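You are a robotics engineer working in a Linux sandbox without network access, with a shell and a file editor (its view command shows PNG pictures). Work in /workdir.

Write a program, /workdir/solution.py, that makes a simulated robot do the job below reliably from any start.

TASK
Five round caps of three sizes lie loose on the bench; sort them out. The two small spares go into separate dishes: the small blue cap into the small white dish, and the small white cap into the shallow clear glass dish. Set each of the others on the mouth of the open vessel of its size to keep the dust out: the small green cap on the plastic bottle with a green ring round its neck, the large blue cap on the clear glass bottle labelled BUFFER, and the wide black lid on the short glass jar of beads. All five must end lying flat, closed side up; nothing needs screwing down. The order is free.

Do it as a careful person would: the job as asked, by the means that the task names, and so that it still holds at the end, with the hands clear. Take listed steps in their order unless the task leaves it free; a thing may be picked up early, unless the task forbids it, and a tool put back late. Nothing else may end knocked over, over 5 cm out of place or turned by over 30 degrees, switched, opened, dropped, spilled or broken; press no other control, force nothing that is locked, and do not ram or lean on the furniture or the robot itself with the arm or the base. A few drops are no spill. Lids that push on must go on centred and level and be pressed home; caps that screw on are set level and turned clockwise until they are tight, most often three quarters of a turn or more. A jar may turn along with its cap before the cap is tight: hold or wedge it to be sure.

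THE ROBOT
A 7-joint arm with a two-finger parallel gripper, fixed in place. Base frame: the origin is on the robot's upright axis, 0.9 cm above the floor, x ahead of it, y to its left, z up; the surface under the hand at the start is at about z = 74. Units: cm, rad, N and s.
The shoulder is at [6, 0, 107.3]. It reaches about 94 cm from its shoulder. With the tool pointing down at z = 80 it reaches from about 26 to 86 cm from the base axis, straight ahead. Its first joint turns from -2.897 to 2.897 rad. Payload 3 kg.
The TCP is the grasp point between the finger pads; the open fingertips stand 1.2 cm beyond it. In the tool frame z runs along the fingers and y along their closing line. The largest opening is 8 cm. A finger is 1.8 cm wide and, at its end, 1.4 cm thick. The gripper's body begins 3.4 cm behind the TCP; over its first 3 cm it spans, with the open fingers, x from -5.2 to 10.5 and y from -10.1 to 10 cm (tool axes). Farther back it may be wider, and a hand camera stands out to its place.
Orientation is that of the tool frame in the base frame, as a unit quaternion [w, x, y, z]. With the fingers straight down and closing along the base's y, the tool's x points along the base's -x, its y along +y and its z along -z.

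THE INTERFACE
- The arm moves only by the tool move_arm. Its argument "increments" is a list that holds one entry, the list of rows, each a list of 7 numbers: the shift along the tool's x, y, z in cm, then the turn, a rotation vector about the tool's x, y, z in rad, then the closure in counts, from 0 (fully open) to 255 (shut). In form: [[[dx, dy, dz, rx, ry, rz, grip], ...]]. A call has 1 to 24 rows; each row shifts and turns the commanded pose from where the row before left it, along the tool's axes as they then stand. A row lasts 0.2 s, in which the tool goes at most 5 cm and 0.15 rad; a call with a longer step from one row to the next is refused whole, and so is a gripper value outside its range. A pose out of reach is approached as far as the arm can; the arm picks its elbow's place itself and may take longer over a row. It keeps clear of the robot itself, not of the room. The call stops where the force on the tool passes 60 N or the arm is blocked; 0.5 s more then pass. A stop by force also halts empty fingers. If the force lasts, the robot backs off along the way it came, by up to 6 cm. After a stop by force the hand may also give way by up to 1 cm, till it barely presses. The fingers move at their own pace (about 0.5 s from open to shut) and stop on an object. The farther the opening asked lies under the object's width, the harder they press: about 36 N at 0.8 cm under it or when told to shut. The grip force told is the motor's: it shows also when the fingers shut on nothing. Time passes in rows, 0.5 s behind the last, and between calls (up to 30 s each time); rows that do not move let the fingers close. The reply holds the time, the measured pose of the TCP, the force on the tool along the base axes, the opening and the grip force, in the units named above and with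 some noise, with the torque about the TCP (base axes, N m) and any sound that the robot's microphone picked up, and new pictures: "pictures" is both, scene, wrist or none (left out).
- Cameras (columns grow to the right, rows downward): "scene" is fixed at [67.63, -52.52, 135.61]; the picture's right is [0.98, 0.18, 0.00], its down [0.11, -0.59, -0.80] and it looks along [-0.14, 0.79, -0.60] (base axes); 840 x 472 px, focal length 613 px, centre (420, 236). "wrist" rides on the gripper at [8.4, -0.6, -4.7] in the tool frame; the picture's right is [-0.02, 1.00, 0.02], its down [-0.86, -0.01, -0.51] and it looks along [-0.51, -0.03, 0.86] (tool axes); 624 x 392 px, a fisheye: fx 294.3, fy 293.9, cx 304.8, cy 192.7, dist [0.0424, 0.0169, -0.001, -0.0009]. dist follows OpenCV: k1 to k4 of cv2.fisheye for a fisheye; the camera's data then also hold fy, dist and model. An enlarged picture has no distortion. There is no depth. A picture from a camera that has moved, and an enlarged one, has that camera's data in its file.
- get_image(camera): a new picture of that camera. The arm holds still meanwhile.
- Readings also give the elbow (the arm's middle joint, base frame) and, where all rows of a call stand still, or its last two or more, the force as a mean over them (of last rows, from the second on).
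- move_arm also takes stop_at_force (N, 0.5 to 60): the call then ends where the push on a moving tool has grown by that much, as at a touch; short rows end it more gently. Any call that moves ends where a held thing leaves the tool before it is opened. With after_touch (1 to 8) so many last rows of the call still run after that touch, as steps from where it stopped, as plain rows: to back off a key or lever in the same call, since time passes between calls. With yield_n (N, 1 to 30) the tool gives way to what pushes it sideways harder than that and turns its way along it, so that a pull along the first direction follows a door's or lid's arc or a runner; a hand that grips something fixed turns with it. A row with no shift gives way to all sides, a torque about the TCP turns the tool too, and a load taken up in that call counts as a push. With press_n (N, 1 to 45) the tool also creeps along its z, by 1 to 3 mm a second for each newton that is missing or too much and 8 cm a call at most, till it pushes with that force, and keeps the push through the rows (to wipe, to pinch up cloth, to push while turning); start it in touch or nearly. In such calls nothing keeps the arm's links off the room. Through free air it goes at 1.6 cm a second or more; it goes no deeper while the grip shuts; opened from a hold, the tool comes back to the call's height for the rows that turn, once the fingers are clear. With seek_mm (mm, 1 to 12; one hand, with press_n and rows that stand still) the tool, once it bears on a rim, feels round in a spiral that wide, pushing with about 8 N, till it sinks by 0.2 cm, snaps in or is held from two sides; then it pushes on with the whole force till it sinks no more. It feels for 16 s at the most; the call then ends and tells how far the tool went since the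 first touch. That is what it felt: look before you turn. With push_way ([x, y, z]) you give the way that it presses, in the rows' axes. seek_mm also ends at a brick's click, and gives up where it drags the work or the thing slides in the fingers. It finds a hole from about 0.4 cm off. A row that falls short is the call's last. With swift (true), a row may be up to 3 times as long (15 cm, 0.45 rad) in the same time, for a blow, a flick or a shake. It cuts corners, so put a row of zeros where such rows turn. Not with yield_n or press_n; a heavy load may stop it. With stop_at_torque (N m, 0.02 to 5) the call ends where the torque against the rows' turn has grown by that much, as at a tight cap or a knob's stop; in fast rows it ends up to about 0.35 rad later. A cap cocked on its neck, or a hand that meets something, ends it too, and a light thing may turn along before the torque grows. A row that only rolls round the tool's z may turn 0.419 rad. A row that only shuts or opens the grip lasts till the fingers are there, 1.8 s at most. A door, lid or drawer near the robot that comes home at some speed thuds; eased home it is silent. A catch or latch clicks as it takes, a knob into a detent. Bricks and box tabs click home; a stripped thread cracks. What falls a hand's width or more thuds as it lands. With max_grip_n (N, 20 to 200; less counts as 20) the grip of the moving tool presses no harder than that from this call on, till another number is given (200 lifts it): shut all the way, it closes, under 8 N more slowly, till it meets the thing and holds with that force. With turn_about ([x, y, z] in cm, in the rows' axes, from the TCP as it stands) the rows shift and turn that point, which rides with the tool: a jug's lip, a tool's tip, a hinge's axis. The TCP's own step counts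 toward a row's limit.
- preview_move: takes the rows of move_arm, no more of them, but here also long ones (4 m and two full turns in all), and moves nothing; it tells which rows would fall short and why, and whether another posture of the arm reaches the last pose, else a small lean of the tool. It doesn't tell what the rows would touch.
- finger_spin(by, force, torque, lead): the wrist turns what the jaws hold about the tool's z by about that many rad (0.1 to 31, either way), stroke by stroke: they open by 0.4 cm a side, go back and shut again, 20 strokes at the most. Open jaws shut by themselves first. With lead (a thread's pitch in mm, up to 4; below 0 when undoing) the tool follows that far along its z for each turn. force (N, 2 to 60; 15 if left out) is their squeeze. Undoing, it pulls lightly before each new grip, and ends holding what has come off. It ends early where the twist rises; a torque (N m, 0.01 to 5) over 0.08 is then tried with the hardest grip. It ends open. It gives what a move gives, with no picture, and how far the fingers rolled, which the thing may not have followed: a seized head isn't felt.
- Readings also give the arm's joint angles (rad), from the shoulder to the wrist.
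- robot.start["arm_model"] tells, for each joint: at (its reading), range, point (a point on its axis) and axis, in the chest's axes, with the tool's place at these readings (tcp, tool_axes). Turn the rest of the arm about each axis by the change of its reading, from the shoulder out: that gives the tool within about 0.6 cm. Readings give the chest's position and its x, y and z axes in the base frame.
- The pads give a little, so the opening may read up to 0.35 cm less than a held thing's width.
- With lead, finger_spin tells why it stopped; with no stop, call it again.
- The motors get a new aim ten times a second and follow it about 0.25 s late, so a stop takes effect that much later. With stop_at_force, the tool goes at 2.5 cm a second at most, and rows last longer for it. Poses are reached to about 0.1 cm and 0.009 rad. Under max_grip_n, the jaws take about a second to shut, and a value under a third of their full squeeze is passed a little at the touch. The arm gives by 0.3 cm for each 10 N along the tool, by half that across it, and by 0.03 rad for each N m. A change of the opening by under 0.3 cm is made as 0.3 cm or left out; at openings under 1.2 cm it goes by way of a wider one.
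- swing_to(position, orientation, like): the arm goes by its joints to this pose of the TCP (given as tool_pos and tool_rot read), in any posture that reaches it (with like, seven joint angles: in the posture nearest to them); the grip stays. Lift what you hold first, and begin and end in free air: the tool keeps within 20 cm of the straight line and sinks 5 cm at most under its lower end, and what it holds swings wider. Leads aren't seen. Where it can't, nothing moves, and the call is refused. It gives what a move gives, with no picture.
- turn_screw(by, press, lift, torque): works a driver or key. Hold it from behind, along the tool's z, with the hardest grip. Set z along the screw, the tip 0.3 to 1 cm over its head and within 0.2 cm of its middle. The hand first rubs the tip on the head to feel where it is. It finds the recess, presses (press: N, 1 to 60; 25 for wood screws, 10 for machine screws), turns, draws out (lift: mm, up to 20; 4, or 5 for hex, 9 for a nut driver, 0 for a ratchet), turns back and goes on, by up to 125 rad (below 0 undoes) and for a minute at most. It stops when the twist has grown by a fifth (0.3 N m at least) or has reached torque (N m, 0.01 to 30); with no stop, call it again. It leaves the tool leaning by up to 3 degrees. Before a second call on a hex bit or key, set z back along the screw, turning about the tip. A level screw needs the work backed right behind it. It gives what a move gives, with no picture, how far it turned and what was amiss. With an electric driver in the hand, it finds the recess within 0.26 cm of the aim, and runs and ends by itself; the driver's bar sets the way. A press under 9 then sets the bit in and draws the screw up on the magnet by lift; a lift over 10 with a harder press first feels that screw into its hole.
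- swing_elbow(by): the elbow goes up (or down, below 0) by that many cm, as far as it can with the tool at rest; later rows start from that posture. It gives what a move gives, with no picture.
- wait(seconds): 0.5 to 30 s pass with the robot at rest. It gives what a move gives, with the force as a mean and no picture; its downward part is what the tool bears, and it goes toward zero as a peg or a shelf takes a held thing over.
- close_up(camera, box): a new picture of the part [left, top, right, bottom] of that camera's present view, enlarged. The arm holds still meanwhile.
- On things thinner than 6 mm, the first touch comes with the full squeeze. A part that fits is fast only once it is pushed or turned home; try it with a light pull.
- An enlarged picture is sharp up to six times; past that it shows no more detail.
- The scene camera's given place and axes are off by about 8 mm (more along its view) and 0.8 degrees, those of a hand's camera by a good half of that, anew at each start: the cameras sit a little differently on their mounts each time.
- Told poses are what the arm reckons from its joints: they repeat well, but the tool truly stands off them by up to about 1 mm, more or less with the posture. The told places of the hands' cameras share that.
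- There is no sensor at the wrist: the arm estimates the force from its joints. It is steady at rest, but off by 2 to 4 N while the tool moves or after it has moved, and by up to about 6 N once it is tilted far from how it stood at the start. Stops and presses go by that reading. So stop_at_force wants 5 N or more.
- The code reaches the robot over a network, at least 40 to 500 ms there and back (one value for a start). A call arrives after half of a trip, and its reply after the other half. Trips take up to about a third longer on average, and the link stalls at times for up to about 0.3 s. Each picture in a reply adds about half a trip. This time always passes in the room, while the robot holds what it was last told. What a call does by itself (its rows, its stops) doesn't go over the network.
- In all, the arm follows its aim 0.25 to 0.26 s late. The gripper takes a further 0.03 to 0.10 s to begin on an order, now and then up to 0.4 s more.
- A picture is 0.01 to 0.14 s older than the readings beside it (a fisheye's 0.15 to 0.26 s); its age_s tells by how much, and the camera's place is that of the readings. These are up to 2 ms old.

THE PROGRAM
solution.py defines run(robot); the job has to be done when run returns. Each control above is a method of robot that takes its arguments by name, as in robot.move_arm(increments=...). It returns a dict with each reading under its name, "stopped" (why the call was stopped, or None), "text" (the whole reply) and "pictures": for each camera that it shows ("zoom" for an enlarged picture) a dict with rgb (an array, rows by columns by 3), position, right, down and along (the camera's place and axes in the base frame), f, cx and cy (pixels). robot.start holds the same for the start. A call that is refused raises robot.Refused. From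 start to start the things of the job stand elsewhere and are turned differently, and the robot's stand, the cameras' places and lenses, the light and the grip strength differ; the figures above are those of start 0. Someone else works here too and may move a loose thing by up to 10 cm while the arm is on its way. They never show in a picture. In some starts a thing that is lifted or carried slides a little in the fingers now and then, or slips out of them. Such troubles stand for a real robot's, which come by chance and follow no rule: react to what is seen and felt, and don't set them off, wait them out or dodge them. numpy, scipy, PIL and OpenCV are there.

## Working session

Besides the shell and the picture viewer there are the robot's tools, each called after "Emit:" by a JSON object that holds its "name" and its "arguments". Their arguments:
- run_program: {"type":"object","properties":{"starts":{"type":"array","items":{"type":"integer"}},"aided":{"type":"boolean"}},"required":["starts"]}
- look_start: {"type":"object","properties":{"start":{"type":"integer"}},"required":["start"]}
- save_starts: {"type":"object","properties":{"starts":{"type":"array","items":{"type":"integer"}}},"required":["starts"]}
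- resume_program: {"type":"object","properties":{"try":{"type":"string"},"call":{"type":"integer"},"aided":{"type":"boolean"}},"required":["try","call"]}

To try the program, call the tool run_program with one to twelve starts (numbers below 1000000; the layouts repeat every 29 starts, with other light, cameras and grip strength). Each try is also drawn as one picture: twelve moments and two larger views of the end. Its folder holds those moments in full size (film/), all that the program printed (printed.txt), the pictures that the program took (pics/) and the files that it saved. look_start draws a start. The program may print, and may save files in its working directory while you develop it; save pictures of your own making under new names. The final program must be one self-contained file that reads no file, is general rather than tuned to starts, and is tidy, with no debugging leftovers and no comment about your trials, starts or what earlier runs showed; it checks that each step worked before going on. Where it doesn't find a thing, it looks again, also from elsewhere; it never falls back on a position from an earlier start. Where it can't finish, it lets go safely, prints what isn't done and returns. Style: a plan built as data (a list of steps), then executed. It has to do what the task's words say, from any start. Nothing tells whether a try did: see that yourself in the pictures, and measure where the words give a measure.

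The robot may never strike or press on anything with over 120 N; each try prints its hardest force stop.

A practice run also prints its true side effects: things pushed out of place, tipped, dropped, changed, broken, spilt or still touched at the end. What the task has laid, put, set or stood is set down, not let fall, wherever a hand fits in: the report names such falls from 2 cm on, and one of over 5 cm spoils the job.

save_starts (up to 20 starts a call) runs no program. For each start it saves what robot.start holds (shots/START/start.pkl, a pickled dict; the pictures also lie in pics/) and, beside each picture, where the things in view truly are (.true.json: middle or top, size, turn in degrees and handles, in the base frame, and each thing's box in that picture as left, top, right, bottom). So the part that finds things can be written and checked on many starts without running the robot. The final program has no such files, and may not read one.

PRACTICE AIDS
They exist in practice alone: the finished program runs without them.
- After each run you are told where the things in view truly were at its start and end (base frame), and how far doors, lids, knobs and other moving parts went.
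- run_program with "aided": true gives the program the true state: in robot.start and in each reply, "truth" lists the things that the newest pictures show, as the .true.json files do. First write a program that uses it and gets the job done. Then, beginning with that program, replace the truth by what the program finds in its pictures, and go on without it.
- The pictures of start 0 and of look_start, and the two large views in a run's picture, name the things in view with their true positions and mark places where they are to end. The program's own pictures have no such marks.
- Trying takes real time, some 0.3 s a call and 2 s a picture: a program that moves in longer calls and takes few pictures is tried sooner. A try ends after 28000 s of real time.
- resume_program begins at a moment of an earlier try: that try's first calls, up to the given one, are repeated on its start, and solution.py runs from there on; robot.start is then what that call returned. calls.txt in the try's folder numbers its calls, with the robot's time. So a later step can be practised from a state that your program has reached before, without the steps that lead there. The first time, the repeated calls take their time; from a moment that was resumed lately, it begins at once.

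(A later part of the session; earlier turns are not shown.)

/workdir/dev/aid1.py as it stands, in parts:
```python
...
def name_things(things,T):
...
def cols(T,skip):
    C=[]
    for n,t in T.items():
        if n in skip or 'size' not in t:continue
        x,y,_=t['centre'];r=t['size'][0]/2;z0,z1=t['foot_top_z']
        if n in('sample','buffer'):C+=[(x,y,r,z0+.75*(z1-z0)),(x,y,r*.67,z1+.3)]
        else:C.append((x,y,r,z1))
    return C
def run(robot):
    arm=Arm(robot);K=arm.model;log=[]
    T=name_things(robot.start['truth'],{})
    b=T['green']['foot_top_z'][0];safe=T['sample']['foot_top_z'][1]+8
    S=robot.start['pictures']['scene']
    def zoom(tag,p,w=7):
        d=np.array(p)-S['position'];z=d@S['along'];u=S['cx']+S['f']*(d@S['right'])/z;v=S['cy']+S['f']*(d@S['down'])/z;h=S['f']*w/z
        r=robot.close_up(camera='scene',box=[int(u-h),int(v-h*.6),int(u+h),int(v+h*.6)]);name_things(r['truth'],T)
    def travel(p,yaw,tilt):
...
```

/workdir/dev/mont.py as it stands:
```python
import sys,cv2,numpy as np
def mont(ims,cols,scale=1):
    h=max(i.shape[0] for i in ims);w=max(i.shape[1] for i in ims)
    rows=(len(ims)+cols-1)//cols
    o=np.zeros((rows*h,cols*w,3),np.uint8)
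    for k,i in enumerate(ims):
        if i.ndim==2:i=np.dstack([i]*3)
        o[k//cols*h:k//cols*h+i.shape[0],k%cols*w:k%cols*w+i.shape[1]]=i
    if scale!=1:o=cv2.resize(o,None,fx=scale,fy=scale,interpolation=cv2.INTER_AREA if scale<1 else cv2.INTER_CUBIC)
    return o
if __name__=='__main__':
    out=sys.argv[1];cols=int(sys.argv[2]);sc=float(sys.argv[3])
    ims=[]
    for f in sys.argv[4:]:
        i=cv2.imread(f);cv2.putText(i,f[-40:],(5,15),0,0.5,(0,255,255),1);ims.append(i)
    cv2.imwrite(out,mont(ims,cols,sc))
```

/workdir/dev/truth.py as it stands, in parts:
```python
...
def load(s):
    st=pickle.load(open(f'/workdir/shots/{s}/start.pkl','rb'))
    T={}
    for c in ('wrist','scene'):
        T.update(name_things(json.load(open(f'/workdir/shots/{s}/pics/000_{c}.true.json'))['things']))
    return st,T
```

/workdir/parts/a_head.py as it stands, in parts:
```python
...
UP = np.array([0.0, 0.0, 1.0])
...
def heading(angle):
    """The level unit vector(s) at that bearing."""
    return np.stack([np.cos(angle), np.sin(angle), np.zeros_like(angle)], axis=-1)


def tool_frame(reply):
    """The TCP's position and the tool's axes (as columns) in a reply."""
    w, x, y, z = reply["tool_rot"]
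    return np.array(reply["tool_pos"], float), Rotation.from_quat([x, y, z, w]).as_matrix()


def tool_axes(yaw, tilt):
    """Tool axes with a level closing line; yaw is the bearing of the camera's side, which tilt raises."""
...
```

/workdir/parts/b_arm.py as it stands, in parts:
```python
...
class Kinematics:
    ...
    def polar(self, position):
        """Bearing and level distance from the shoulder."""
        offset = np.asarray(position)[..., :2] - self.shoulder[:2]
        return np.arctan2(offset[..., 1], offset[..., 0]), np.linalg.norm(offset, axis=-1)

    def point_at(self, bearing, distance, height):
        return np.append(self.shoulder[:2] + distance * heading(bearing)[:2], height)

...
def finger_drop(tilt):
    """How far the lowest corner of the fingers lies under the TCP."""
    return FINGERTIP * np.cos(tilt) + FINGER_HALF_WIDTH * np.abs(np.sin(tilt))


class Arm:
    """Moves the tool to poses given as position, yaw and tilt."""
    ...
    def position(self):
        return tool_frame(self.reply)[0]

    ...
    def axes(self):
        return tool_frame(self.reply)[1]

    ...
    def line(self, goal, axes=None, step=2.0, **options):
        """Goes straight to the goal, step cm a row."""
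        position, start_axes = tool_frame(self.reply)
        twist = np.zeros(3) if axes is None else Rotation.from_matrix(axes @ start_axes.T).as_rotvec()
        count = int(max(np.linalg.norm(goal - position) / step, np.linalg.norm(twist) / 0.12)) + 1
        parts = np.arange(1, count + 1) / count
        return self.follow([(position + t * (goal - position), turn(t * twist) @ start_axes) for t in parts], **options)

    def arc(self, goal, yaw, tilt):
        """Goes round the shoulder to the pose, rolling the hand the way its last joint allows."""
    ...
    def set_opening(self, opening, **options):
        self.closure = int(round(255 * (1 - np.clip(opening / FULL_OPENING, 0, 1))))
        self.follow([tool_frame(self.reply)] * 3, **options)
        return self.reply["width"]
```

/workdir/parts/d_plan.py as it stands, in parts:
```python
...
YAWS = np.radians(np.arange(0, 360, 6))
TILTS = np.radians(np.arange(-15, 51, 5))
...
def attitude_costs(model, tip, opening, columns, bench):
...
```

View /workdir/dev/m1.png

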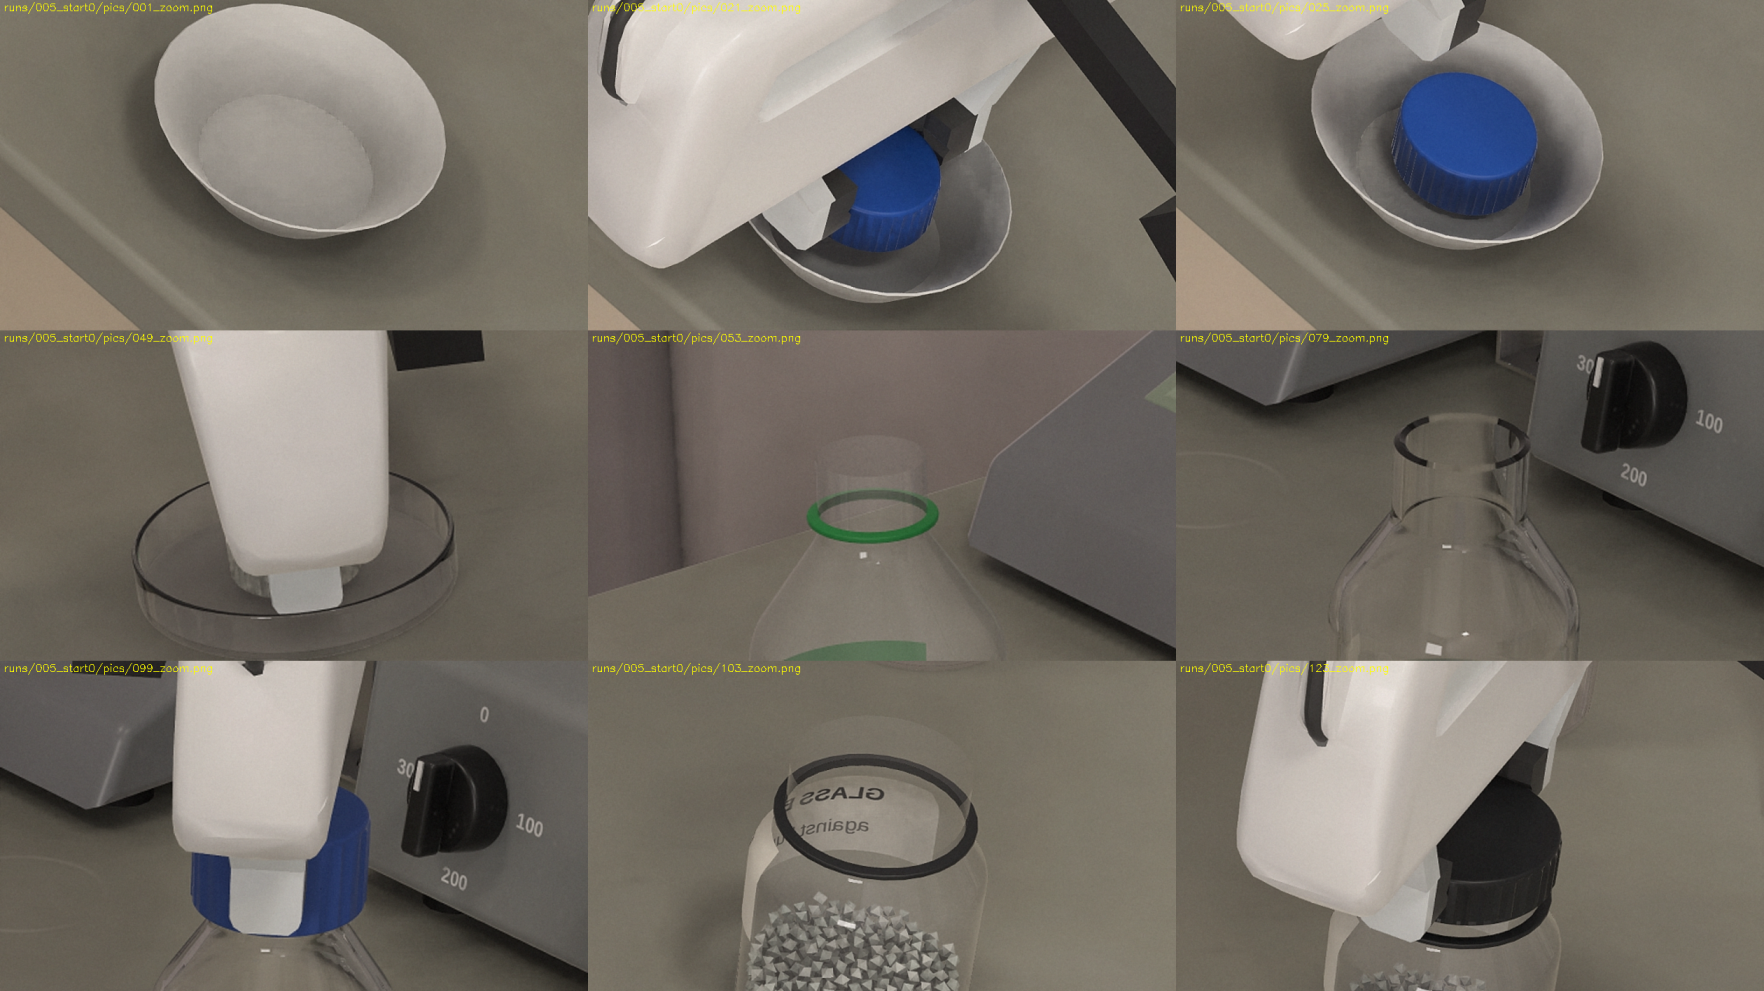

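View /workdir/dev/m2.png

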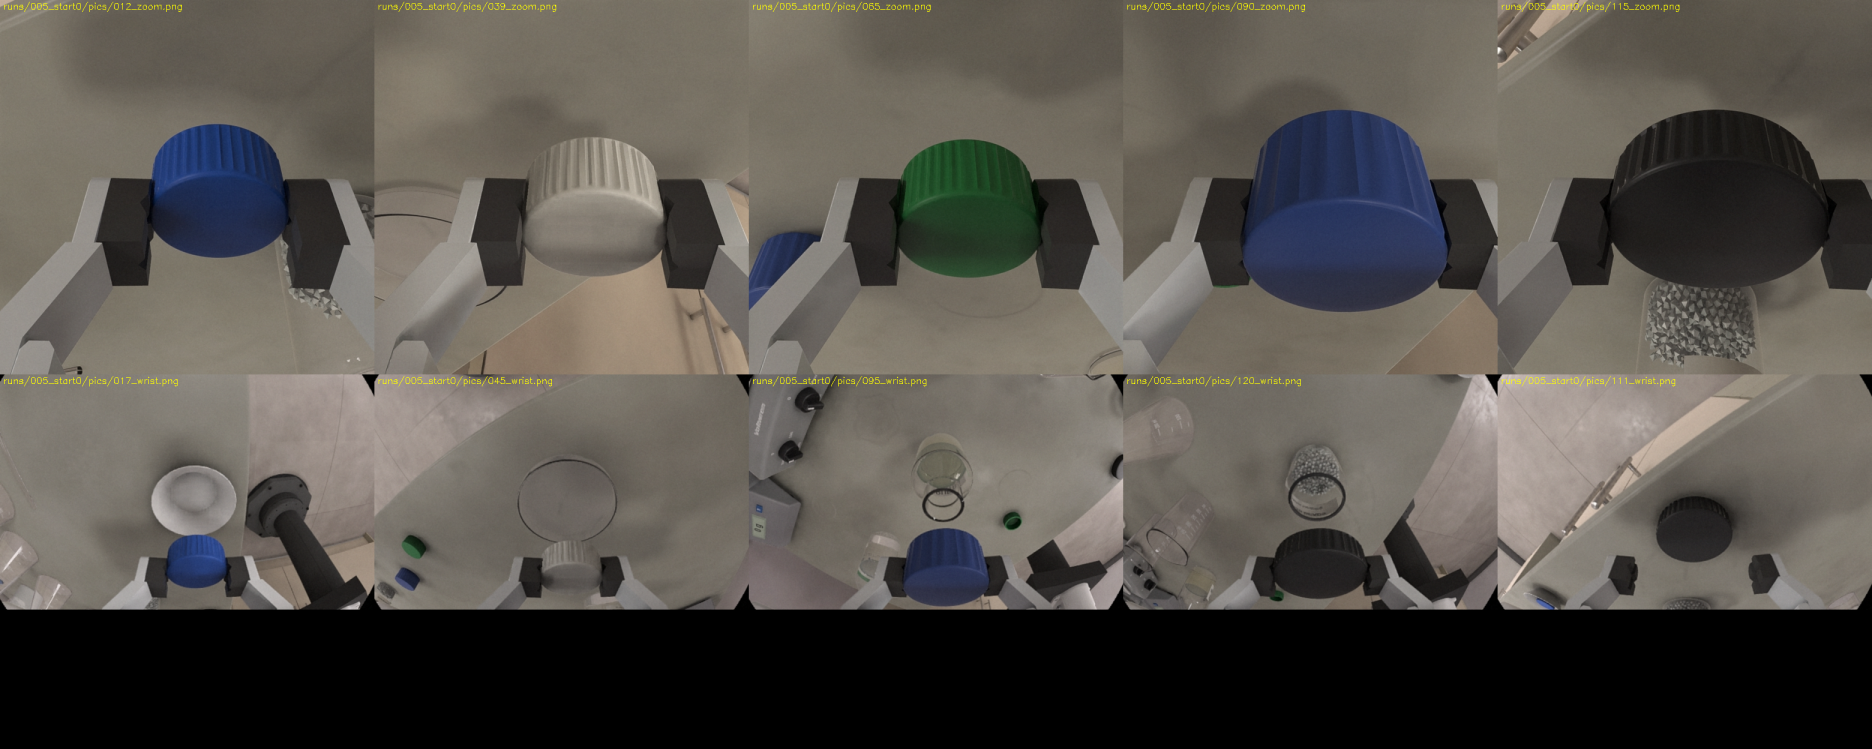

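```bash
cd /workdir; python3 - <<'E'
s=open('dev/aid1.py').read()
open('dev/aidlib.py','w').write(s[:s.index('def run(robot)')])
E
cat > dev/aid2.py <<'E'
def run(robot):
    arm=Arm(robot);K=arm.model;log=[]
    T=name_things(robot.start['truth'],{})
    b=T['green']['foot_top_z'][0];safe=T['sample']['foot_top_z'][1]+7
    def keep(tag,r):
        name_things(r['truth'],T)
        for c,P in r['pictures'].items():
            P=dict(P);P['rgb']=cv2.imencode('.png',P['rgb'])[1]
            log.append(dict(tag=tag,cam=c,pic=P,T=dict(T),tool=tool_frame(arm.reply),width=arm.reply['width']))
    keep('start',robot.start)
    W=robot.start['pictures']['wrist'];p0,R0=tool_frame(robot.start)
    cp=(W['position']-p0)@R0;cR=np.array([W['right'],W['down'],W['along']])@R0
    def zoom(tag,p,w):
        d=cR@((np.array(p)-arm.position)@arm.axes-cp);th=np.arctan2(np.hypot(*d[:2]),d[2]);k=W['f']*th*(1+W['dist'][0]*th**2)/np.hypot(*d[:2])
        u,v=W['cx']+k*d[0],W['cy']+k*d[1];h=W['f']*w/np.linalg.norm(d)
        try: keep(tag,robot.close_up(camera='wrist',box=[int(u-h),int(v-h),int(u+h),int(v+h)]))
        except robot.Refused as e: print('refused',tag,e,u,v,h)
    def show(tag):
        r=arm.reply;print(tag,r['tool_pos'],r['ft_force'],r['width'],r['grip_force'],(r['stopped'] or '')[:90],r['clock'])
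    def travel(p,yaw,tilt):
        if arm.line(np.r_[arm.position[:2],safe]): show('LIFT STOP');print(arm.reply['text']);return True
        if arm.arc(np.r_[p[:2],safe],yaw,tilt): show('ARC STOP');print(arm.reply['text']);return True
    try:
        mid=np.mean([K.polar(np.array(T[k]['centre']))[0] for k in('green','large','blue')])+.08
        offs=np.radians([-32,-16,0,16,32])
        for a in mid+offs:
            arm.arc(K.point_at(a,46,b+30),a,.6);keep('inner',robot.get_image(camera='wrist'))
        for a in mid-offs*.9:
            arm.arc(K.point_at(a,70,b+27),a,.6);keep('outer',robot.get_image(camera='wrist'))
        for roll in (1.6,0,-1.6):
            y=mid+np.pi-roll
            arm.arc(K.point_at(mid,62,b+24)+8*heading(y),y,0);keep('roll',robot.get_image(camera='wrist'))
        for c,g in (('blue','dish'),('white','petri'),('green','sample'),('large','buffer'),('lid','jar')):
          for attempt in range(3):
            if T[c]['tilt']>20 or T[c]['centre'][2]<b:break
            r1,g1,f1=attitude_costs(K,np.r_[T[c]['centre'][:2],b+.3],T[c]['size'][0]+1.6,cols(T,[c]),b)
            zt=b+.7 if g in('dish','petri') else T[g]['foot_top_z'][1]-1
            r2,g2,f2=attitude_costs(K,np.r_[T[g]['centre'][:2],zt],T[c]['size'][0]+1,cols(T,[c,g]),b)
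            q1=np.where((r1>.08)&(f1>.3),np.minimum(g1,1.4)+.3*r1+.02*g1,-9);q2=np.where((r2>.08)&(f2>.3),np.minimum(g2,2)+.3*r2+.02*np.minimum(g2,6),-9)
            q=np.minimum(q1.max(1),q2.max(1));k=np.argmax(q-np.abs(TILTS)*.5);tilt=TILTS[k];y1=YAWS[q1[k].argmax()];y2=YAWS[q2[k].argmax()]
            print(c,'tilt %.2f q %.2f'%(tilt,q[k]))
            if q[k]<.7:break
            arm.set_opening(T[c]['size'][0]+1.6)
            p=np.r_[T[c]['centre'][:2],b+finger_drop(tilt)+(.8 if c in('blue','large') and abs(tilt)<.3 else .25)]
            p-=heading(y1)*np.sin(tilt)*.5
            travel(p,y1,tilt);R=tool_axes(y1,tilt);old=T[c]['centre']
            arm.line(p+9*UP,R);zoom('pick '+c,old,4.5)
            arm.line(p+3*UP,R);zoom('pick '+c,old,4.5)
            if np.linalg.norm(np.array(old)-T[c]['centre'])>.3:print('MOVED',c,old,T[c]['centre']);continue
            arm.line(p,R,step=.7);arm.set_opening(0,max_grip_n=25);show('shut')
            if arm.reply['width']<2: arm.line(p+10*UP);keep('lost',robot.get_image(camera='scene'));print('MISSED',old,T[c]);continue
            held=(np.array(T[c]['centre'])-arm.position)@arm.axes
            R2=tool_axes(y2,tilt)
            goal=lambda:np.r_[T[g]['centre'][:2],T[g]['foot_top_z'][1]+T[c]['size'][2]/2]-R2@held
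            lost=arm.line(p+4*UP,R,step=1)
            if lost:show('FIRST LIFT STOP')
            else:zoom('held '+c,arm.position+arm.axes@held,3.8)
            if lost or travel(goal(),y2,tilt):
                arm.set_opening(8);robot.wait(seconds=2);keep('lost',robot.get_image(camera='scene'));keep('lost',robot.get_image(camera='wrist'));print('LOST',T[c])
                if T[c]['centre'][2]>b:
                    a=K.polar(np.array(T[c]['centre']))[0]
                    for d in (12,4):
                        travel(np.array(T[c]['centre'])-d*heading(a),a,.5);zoom('fallen '+c,T[c]['centre'],4.5)
                continue
            old=T[g]['centre']
            arm.line(goal()+6*UP-6*heading(y2),R2);keep('over '+g,robot.get_image(camera='wrist'))
            if np.linalg.norm(np.array(old)-T[g]['centre'])>.3:print('MOVED',g,old,T[g]['centre']);arm.line(goal()+6*UP-6*heading(y2),R2)
            top=np.r_[T[g]['centre'][:2],T[g]['foot_top_z'][1]-.7];w=6 if g in('dish','petri') else 4
            zoom('target '+g,top,w)
            arm.line(goal()+4.5*UP,R2);zoom('target '+g,top,w);zoom('held '+c,arm.position+arm.axes@held,3.8)
            h2=(np.array(T[c]['centre'])-arm.position)@arm.axes;print('slide',np.round(h2-held,2),T[c]['tilt'])
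            if np.linalg.norm(h2-held)>.15:held=h2
            q=goal()
            if TOL and g not in('dish','petri'):
                for o in (-.45,.45,-.3,.3,-.2,.2,-.1,.1):
                    e=heading(y2)*o
                    arm.line(q+e+.6*UP,R2,step=1);arm.line(q+e-2.2*UP,R2,step=.16,stop_at_force=6)
                    print('   off',o,np.round((arm.position-q)@tool_axes(y2,0),2),arm.reply['ft_force'],arm.reply['torque']);arm.line(arm.position+2*UP,step=1)
                zoom('held '+c,arm.position+arm.axes@held,3.8);print(T[c]['tilt'],np.round((np.array(T[c]['centre'])-arm.position)@arm.axes-held,2),T[g]['centre'],old)
            arm.line(q+.6*UP,R2,step=1)
            arm.line(q-3*UP,R2,step=.16,stop_at_force=6);print('down',np.round((arm.position-q)@tool_axes(y2,0),2))
            arm.set_opening(arm.reply['width']+.6)
            arm.line(arm.position+5*UP,R2,step=1)
            zoom('done '+c,top,w);print('END',c,np.round(np.array(T[c]['centre'])-np.r_[T[g]['centre'][:2],T[g]['foot_top_z'][1]],2),T[c]['tilt'])
            break
    finally:
        pickle.dump(log,open('log.pkl','wb'))
E
(cat parts/a_head.py parts/b_arm.py parts/d_plan.py dev/aidlib.py dev/aid2.py; echo "TOL=True") > solution.py
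```

```text
(no output)
```

Emit:
{"name": "run_program", "arguments": {"starts": [29,6], "aided": true}}

```text
start 29: the program ran to its end; ended at 308 s after 224 calls; force stops 0; side effects: the hand isn't clear of reagent/cap; picture: runs/006_start29/film.png
truly, at the start (base frame, cm): bottle cap middle [67.8, 9.5, 74.7], turned -61.0 degrees; weighing dish middle [81.9, -2.9, 75.1], turned 161.0 degrees; bottle cap middle [35.4, 42.8, 74.7], turned -63.0 degrees; petri dish middle [26.6, 51.3, 74.6], turned -19.0 degrees; bottle cap middle [42.0, 35.1, 74.7], turned -71.0 degrees; sample bottle middle [41.8, 64.8, 81.4], turned -122.0 degrees; cap middle [55.0, 31.1, 75.2], turned -64.0 degrees; lab bottle middle [60.2, 53.4, 80.3], turned -70.0 degrees; jar lid middle [59.7, 16.2, 74.7], turned -96.0 degrees; bead jar middle [73.6, 18.7, 78.3], turned -141.0 degrees
truly, at the end (base frame, cm): bottle cap middle [81.9, -3.1, 75.1], turned -108.0 degrees; weighing dish middle [81.7, -3.2, 75.1], turned 162.0 degrees; bottle cap middle [26.5, 51.2, 75.1], turned -85.0 degrees; petri dish middle [26.6, 51.3, 74.6], turned -19.0 degrees; bottle cap middle [42.0, 64.7, 88.6], turned -53.0 degrees; sample bottle middle [42.0, 64.7, 81.4], turned -122.0 degrees; cap middle [73.5, 18.5, 84.5], turned -77.0 degrees; jar lid middle [73.6, 18.7, 82.6], turned -149.0 degrees; bead jar middle [73.6, 18.7, 78.3], turned -141.0 degrees; lab beaker middle [75.2, 38.7, 78.5], turned 3.0 degrees; conical flask middle [87.6, 33.4, 80.7], turned -11.0 degrees; conical flask middle [96.7, 25.7, 80.7], turned -27.0 degrees; conical flask middle [102.5, 16.8, 80.7], turned -62.0 degrees; lab beaker middle [75.3, 50.6, 78.5], turned -31.0 degrees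; stirring rod middle [104.1, 4.6, 74.3], turned -39.0 degrees; wash bottle middle [94.1, 49.5, 83.1], turned 158.0 degrees
truly, parts that move: stirrer plate heat dial turns from 270 (shut) to 0 (open) degrees: 270 at the start, 270 to 270 on the way, 270 at the end; lab balance tare button slides from 0 (shut) to 2 (open) mm: -0 at the start, -0 to -0 on the way, -0 at the end; top bench drawer slides from 0 (shut) to 445 (open) mm: 0 at the start, 0 to 0 on the way, 0 at the end; stirrer plate stir dial turns from 0 (shut) to 180 (open) degrees: 0 at the start, 0 to 0 on the way, 0 at the end; lab balance side door slides from 0 (shut) to 101 (open) mm: 0 at the start, 0 to 0 on the way, 0 at the end; left glassware cupboard door turns from 0 (shut) to 108 (open) degrees: 0 at the start, 0 to 0 on the way, 0 at the end; dial turns from 0 (shut) to 355 (open) degrees: 0 at the start, 0 to 0 on the way, 0 at the end; right glassware cupboard door turns from 0 (shut) to 108 (open) degrees: 0 at the start, 0 to 0 on the way, 0 at the end
 [-0.19 -0.02 -2.59] [41.8, 64.8, 81.4] [41.8, 64.8, 81.4]
down [-0.03  0.02  0.05]
END green [ 0.   0.  -0.2] 0
large tilt 0.00 q 1.84
shut [54.94, 31.16, 75.98] [0.4, -0.7, -0.1] 4.35 21.3  191.2
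refused held large 425 is not a number from 0 to 392 310.6936732119005 317.38364278755535 107.74466501435298
refused target buffer -3 is not a number from 0 to 392 294.45970893445804 81.0583476289666 84.95283266432669
refused held large 425 is not a number from 0 to 392 310.6936732119005 317.38364278755535 107.74466501435296
slide [0.01 0.   0.07] 0
   off -0.45 [-0.38  0.   -0.04] [-0.7, -1.0, 0.8] [0.02, 0.01, 0.27]
   off 0.45 [ 0.43 -0.03 -0.05] [-0.1, -0.4, 1.7] [-0.01, 0.05, 0.11]
   off -0.3 [-0.33  0.1  -0.04] [-0.3, -1.3, 1.0] [0.14, 0.11, 0.19]
   off 0.3 [ 0.29 -0.   -0.05] [0.8, 0.0, 2.1] [0.04, 0.08, 0.21]
   off -0.2 [-0.24  0.03 -0.04] [1.0, -1.3, 1.2] [0.07, 0.11, 0.22]
   off 0.2 [ 0.17  0.04 -0.06] [-0.4, -0.7, 1.1] [-0.09, 0.0, 0.2]
   off -0.1 [-0.12  0.02  0.01] [0.7, -0.9, 1.3] [0.07, 0.11, 0.22]
   off 0.1 [ 0.1  -0.02 -0.04] [0.8, -1.0, 1.7] [0.07, 0.15, 0.19]
refused held large 425 is not a number from 0 to 392 310.69367321190043 317.38364278755535 107.74466501435293
0 [-0.23 -0.02 -2.46] [60.2, 53.4, 80.3] [60.2, 53.4, 80.3]
down [-0.    0.04 -0.02]
END large [-0.3 -0.2  6.2] 1
lid tilt 0.00 q 1.78
shut [59.63, 16.2, 75.51] [0.0, -0.4, 1.1] 4.98 21.4  256.5
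refused held lid 424 is not a number from 0 to 392 310.92379860928696 316.3757582763459 107.7077093712705
refused target jar -6 is not a number from 0 to 392 294.13497593024687 81.03832148043266 87.95819648567262
refused held lid 424 is not a number from 0 to 392 310.92379860928685 316.37575827634566 107.7077093712705
slide [-0.01  0.02  0.05] 0
   off -0.45 [-0.47  0.03 -0.03] [0.5, 0.0, 1.3] [-0.01, 0.05, 0.11]
   off 0.45 [ 0.44  0.08 -0.06] [0.4, -0.1, 2.3] [0.0, 0.04, 0.25]
   off -0.3 [-0.3   0.05 -0.05] [0.2, 0.6, 1.5] [-0.2, 0.09, 0.26]
   off 0.3 [ 0.25  0.05 -0.04] [0.5, 0.2, 1.9] [-0.01, 0.07, 0.17]
   off -0.2 [-0.16  0.05 -0.04] [-0.1, -0.3, 2.4] [0.05, 0.14, 0.24]
   off 0.2 [ 0.1   0.02 -0.01] [0.6, -0.5, 2.4] [0.01, 0.14, 0.15]
   off -0.1 [-0.13  0.06 -0.02] [0.4, -1.0, 1.9] [0.05, 0.09, 0.16]
   off 0.1 [0.01 0.02 0.  ] [0.7, -0.4, 1.8] [0.07, 0.0, 0.27]
refused held lid 424 is not a number from 0 to 392 310.9237986092871 316.3757582763459 107.70770937127044
0 [-0.16 -0.01 -2.49] [73.6, 18.7, 78.3] [73.6, 18.7, 78.3]
down [0.01 0.02 0.77]
END lid [ 0.   0.  -0.1] 0

start 6: the program crashed; ended at 179 s after 106 calls; force stops 2, the hardest at 71 N; side effects: weigh dish was pushed out of place; sample/cap is still touched; weigh dish is still touched; picture: runs/006_start6/film.png
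truly, at the start (base frame, cm): bottle cap middle [50.8, 30.3, 87.3], turned -76.0 degrees; weighing dish middle [71.2, 35.3, 87.7], turned -116.0 degrees; bottle cap middle [16.7, 66.4, 87.3], turned -75.0 degrees; petri dish middle [-1.2, 70.8, 87.2], turned -113.0 degrees; bottle cap middle [20.8, 56.1, 87.3], turned 14.0 degrees; sample bottle middle [32.0, 76.6, 94.9], turned -33.0 degrees; cap middle [31.7, 47.3, 87.9], turned -23.0 degrees; lab bottle middle [45.5, 59.5, 93.8], turned -59.0 degrees; jar lid middle [40.5, 38.0, 87.3], turned -36.0 degrees; bead jar middle [58.0, 47.5, 91.5], turned -131.0 degrees
truly, at the end (base frame, cm): bottle cap middle [48.4, 62.4, 112.9], turned 0.0 degrees; weighing dish middle [48.5, 62.1, 112.9], turned 68.0 degrees; bottle cap middle [16.6, 67.0, 87.3], turned -83.0 degrees; petri dish middle [-1.2, 70.8, 87.2], turned -113.0 degrees; bottle cap middle [20.8, 56.0, 87.3], turned 14.0 degrees; sample bottle middle [32.0, 76.6, 94.9], turned -33.0 degrees; cap middle [31.6, 46.9, 87.9], turned -22.0 degrees; lab bottle middle [45.5, 59.5, 93.8], turned -59.0 degrees; jar lid middle [40.5, 38.0, 87.3], turned -36.0 degrees; bead jar middle [58.0, 47.5, 91.5], turned -131.0 degrees; lab beaker middle [57.3, 59.8, 91.2], turned -14.0 degrees; lab beaker middle [56.1, 79.6, 91.2], turned 41.0 degrees; conical flask middle [71.5, 58.0, 94.4], turned 3.0 degrees; funnel middle [64.3, 90.2, 91.3], turned -69.0 degrees; wash bottle middle [79.2, 82.4, 98.4], turned 138.0 degrees; stirrer plate stir dial middle [49.7, 98.3, 91.8], turned to 0.0 degrees (shut 0.0, open 180.0)
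truly, parts that move: top bench drawer slides from 0 (shut) to 510 (open) mm: 0 at the start, 0 to 0 on the way, 0 at the end; stirrer plate stir dial turns from 0 (shut) to 180 (open) degrees: 0 at the start, 0 to 0 on the way, 0 at the end; left glassware cupboard door turns from 0 (shut) to 108 (open) degrees: 0 at the start, 0 to 0 on the way, 0 at the end; second bench drawer slides from 0 (shut) to 510 (open) mm: 0 at the start, 0 to 0 on the way, 0 at the end
blue tilt 0.00 q 1.76
shut [50.78, 30.35, 88.46] [0.4, 0.3, 1.3] 3.74 23.9  57.6
refused held blue 435 is not a number from 0 to 392 305.6223794616702 339.6823396310491 95.57220873866657
refused held blue 435 is not a number from 0 to 392 305.62237946167016 339.6823396310491 95.57220873866657
slide [0.05 0.01 0.02] 0
down [-0.06  0.04  1.35]
END blue [ 0.   0.  -1.3] 0
white tilt 0.00 q 1.83
shut [16.8, 66.81, 91.38] [0.8, 3.0, 6.1] 3.69 24.1  100.5
slide [ 3.86 17.84  5.93] 0
down [ 0.01 -0.05  2.98]
END white [17.8 -3.8 -0.7] 0
green tilt 0.17 q 1.82
MOVED green [20.8, 56.1, 87.3] [20.8, 56.2, 87.6]
green tilt 0.17 q -1.15
large tilt 0.00 q 1.73
shut [31.95, 47.78, 92.49] [-0.8, 0.4, 6.3] 3.72 23.1  165.1
slide [-17.22   7.64  19.  ] 0
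Traceback (most recent call last):
  File "solution.py", line 330, in run
    arm.line(q+e+.6*UP,R2,step=1);arm.line(q+e-2.2*UP,R2,step=.16,stop_at_force=6)
                                  ~~~~~~~~^^^^^^^^^^^^^^^^^^^^^^^^^^^^^^^^^^^^^^^^
  File "solution.py", line 181, in line
    return self.follow([(position + t * (goal - position), turn(t * twist) @ start_axes) for t in parts], **options)
           ~~~~~~~~~~~^^^^^^^^^^^^^^^^^^^^^^^^^^^^^^^^^^^^^^^^^^^^^^^^^^^^^^^^^^^^^^^^^^^^^^^^^^^^^^^^^^^^^^^^^^^^^^
  File "solution.py", line 170, in follow
    self.reply = self.robot.move_arm(increments=[rows], **options)
                 ~~~~~~~~~~~~~~~~~~~^^^^^^^^^^^^^^^^^^^^^^^^^^^^^^
Refused: row 1 steps farther than a row can; nothing moved
```

```bash
cd /workdir; cat runs/*_start29/printed.txt | cut -c1-200
```

```text
blue tilt 0.00 q 1.75
shut [67.78, 9.5, 76.01] [-0.3, -0.3, 1.5] 3.25 20.8  53.7
refused held blue 408 is not a number from 0 to 392 310.0023405752594 303.31178738992463 105.33582840001746
refused target dish -22 is not a number from 0 to 392 299.3695234250326 88.69929102661324 111.46652041411761
refused held blue 408 is not a number from 0 to 392 310.0023405752595 303.311787389925 105.33582840001749
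slide [-0.05 -0.    0.01] 0
down [-0.03  0.07  0.95]
END blue [ 0.2  0.1 -1.1] 0
white tilt 0.00 q 1.71
shut [35.37, 42.82, 75.53] [-0.1, -1.4, 1.6] 3.23 21.5  90.1
refused held white 422 is not a number from 0 to 392 311.7556821974161 314.2174153697995 108.51556316055375
refused target petri -52 is not a number from 0 to 392 298.1680624741938 79.22468842563025 131.6494193256694
refused held white 422 is not a number from 0 to 392 311.75568219741604 314.21741536979937 108.51556316055375
slide [-0.   -0.03 -0.02] 0
down [-0.   -0.02  0.98]
END white [-0.1 -0.1 -0.2] 0
green tilt 0.00 q 1.74
shut [42.01, 35.08, 75.42] [0.4, -1.7, 0.9] 3.28 22.3  123.9
refused held green 426 is not a number from 0 to 392 312.00909566473723 317.4451255326721 108.88416998648533
refused target sample -7 is not a number from 0 to 392 296.09944012504434 80.37425989106369 88.27155167483106
refused held green 426 is not a number from 0 to 392 312.0090956647373 317.445125532672 108.88416998648532
slide [-0.   -0.01 -0.03] 0
   off -0.45 [-0.4   0.06  0.05] [-0.4, -0.9, 2.1] [0.0, 0.02, 0.18]
   off 0.45 [0.41 0.02 0.05] [0.6, -0.5, 1.8] [0.09, 0.17, 0.21]
   off -0.3 [-0.28  0.01  0.04] [0.0, -0.4, 2.0] [-0.03, 0.06, 0.21]
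   off 0.3 [0.3  0.04 0.06] [0.2, 0.3, 2.4] [-0.04, 0.02, 0.23]
   off -0.2 [-0.17  0.    0.04] [1.2, 0.5, 1.8] [-0.01, 0.15, 0.21]
   off 0.2 [0.12 0.05 0.92] [-0.5, -0.2, 1.6] [0.19, 0.04, 0.19]
   off -0.1 [-0.09  0.04  0.04] [0.3, -1.0, 2.0] [0.04, 0.04, 0.24]
   off 0.1 [0.09 0.   0.06] [0.8, -1.1, 1.7] [-0.02, 0.0, 0.09]
refused held green 426 is not a number from 0 to 392 312.0090956647371 317.4451255326719 108.88416998648536
0 [-0.19 -0.02 -2.59] [41.8, 64.8, 81.4] [41.8, 64.8, 81.4]
down [-0.03  0.02  0.05]
END green [ 0.   0.  -0.2] 0
large tilt 0.00 q 1.84
shut [54.94, 31.16, 75.98] [0.4, -0.7, -0.1] 4.35 21.3  191.2
refused held large 425 is not a number from 0 to 392 310.6936732119005 317.38364278755535 107.74466501435298
refused target buffer -3 is not a number from 0 to 392 294.45970893445804 81.0583476289666 84.95283266432669
refused held large 425 is not a number from 0 to 392 310.6936732119005 317.38364278755535 107.74466501435296
slide [0.01 0.   0.07] 0
   off -0.45 [-0.38  0.   -0.04] [-0.7, -1.0, 0.8] [0.02, 0.01, 0.27]
   off 0.45 [ 0.43 -0.03 -0.05] [-0.1, -0.4, 1.7] [-0.01, 0.05, 0.11]
   off -0.3 [-0.33  0.1  -0.04] [-0.3, -1.3, 1.0] [0.14, 0.11, 0.19]
   off 0.3 [ 0.29 -0.   -0.05] [0.8, 0.0, 2.1] [0.04, 0.08, 0.21]
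   off -0.2 [-0.24  0.03 -0.04] [1.0, -1.3, 1.2] [0.07, 0.11, 0.22]
   off 0.2 [ 0.17  0.04 -0.06] [-0.4, -0.7, 1.1] [-0.09, 0.0, 0.2]
   off -0.1 [-0.12  0.02  0.01] [0.7, -0.9, 1.3] [0.07, 0.11, 0.22]
   off 0.1 [ 0.1  -0.02 -0.04] [0.8, -1.0, 1.7] [0.07, 0.15, 0.19]
refused held large 425 is not a number from 0 to 392 310.69367321190043 317.38364278755535 107.74466501435293
0 [-0.23 -0.02 -2.46] [60.2, 53.4, 80.3] [60.2, 53.4, 80.3]
down [-0.    0.04 -0.02]
END large [-0.3 -0.2  6.2] 1
lid tilt 0.00 q 1.78
shut [59.63, 16.2, 75.51] [0.0, -0.4, 1.1] 4.98 21.4  256.5
refused held lid 424 is not a number from 0 to 392 310.92379860928696 316.3757582763459 107.7077093712705
refused target jar -6 is not a number from 0 to 392 294.13497593024687 81.03832148043266 87.95819648567262
refused held lid 424 is not a number from 0 to 392 310.92379860928685 316.37575827634566 107.7077093712705
slide [-0.01  0.02  0.05] 0
   off -0.45 [-0.47  0.03 -0.03] [0.5, 0.0, 1.3] [-0.01, 0.05, 0.11]
   off 0.45 [ 0.44  0.08 -0.06] [0.4, -0.1, 2.3] [0.0, 0.04, 0.25]
   off -0.3 [-0.3   0.05 -0.05] [0.2, 0.6, 1.5] [-0.2, 0.09, 0.26]
   off 0.3 [ 0.25  0.05 -0.04] [0.5, 0.2, 1.9] [-0.01, 0.07, 0.17]
   off -0.2 [-0.16  0.05 -0.04] [-0.1, -0.3, 2.4] [0.05, 0.14, 0.24]
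   off 0.2 [ 0.1   0.02 -0.01] [0.6, -0.5, 2.4] [0.01, 0.14, 0.15]
   off -0.1 [-0.13  0.06 -0.02] [0.4, -1.0, 1.9] [0.05, 0.09, 0.16]
   off 0.1 [0.01 0.02 0.  ] [0.7, -0.4, 1.8] [0.07, 0.0, 0.27]
refused held lid 424 is not a number from 0 to 392 310.9237986092871 316.3757582763459 107.70770937127044
0 [-0.16 -0.01 -2.49] [73.6, 18.7, 78.3] [73.6, 18.7, 78.3]
down [0.01 0.02 0.77]
END lid [ 0.   0.  -0.1] 0
```

```bash
cd /workdir; cat > dev/logs.py <<'E'
import pickle,cv2,glob,numpy as np
from mont import mont
def loadlog(d):
    L=pickle.load(open(glob.glob(f'/workdir/runs/{d}/log.pkl')[-1],'rb'))
    for e in L:e['pic']['rgb']=cv2.imdecode(e['pic']['rgb'],1)
    return L
def bgr(e,t=None):
    i=e['pic']['rgb'][...,::-1].copy();cv2.putText(i,t or e['tag'],(5,20),0,.7,(0,255,255),2);return i
E
cd dev; python3 -c "
from logs import *
A=loadlog('006_start29');B=loadlog('006_start6')
print([(e['tag'],e['width']) for e in A if 'done' in e['tag'] or 'lid' in e['tag']],[(e['tag'],e['width']) for e in B if 'done' in e['tag']])
cv2.imwrite('m1.png',mont([bgr(e) for e in A if e['tag'] in('done large','done green','pick lid','over jar','done lid')]+[bgr(e) for e in B if e['tag'] in('done blue','over petri')],4,.7))
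cv2.imwrite('m2.png',mont([bgr(e) for e in B if e['tag'] in('inner','outer','roll')][:12],3,1))
"
```

```text
[('done blue', 3.84), ('done white', 3.84), ('done green', 3.89), ('done large', 4.94), ('pick lid', 6.74), ('pick lid', 6.74), ('done lid', 5.52)] [('done blue', 3.98), ('done white', 4.0)]
```

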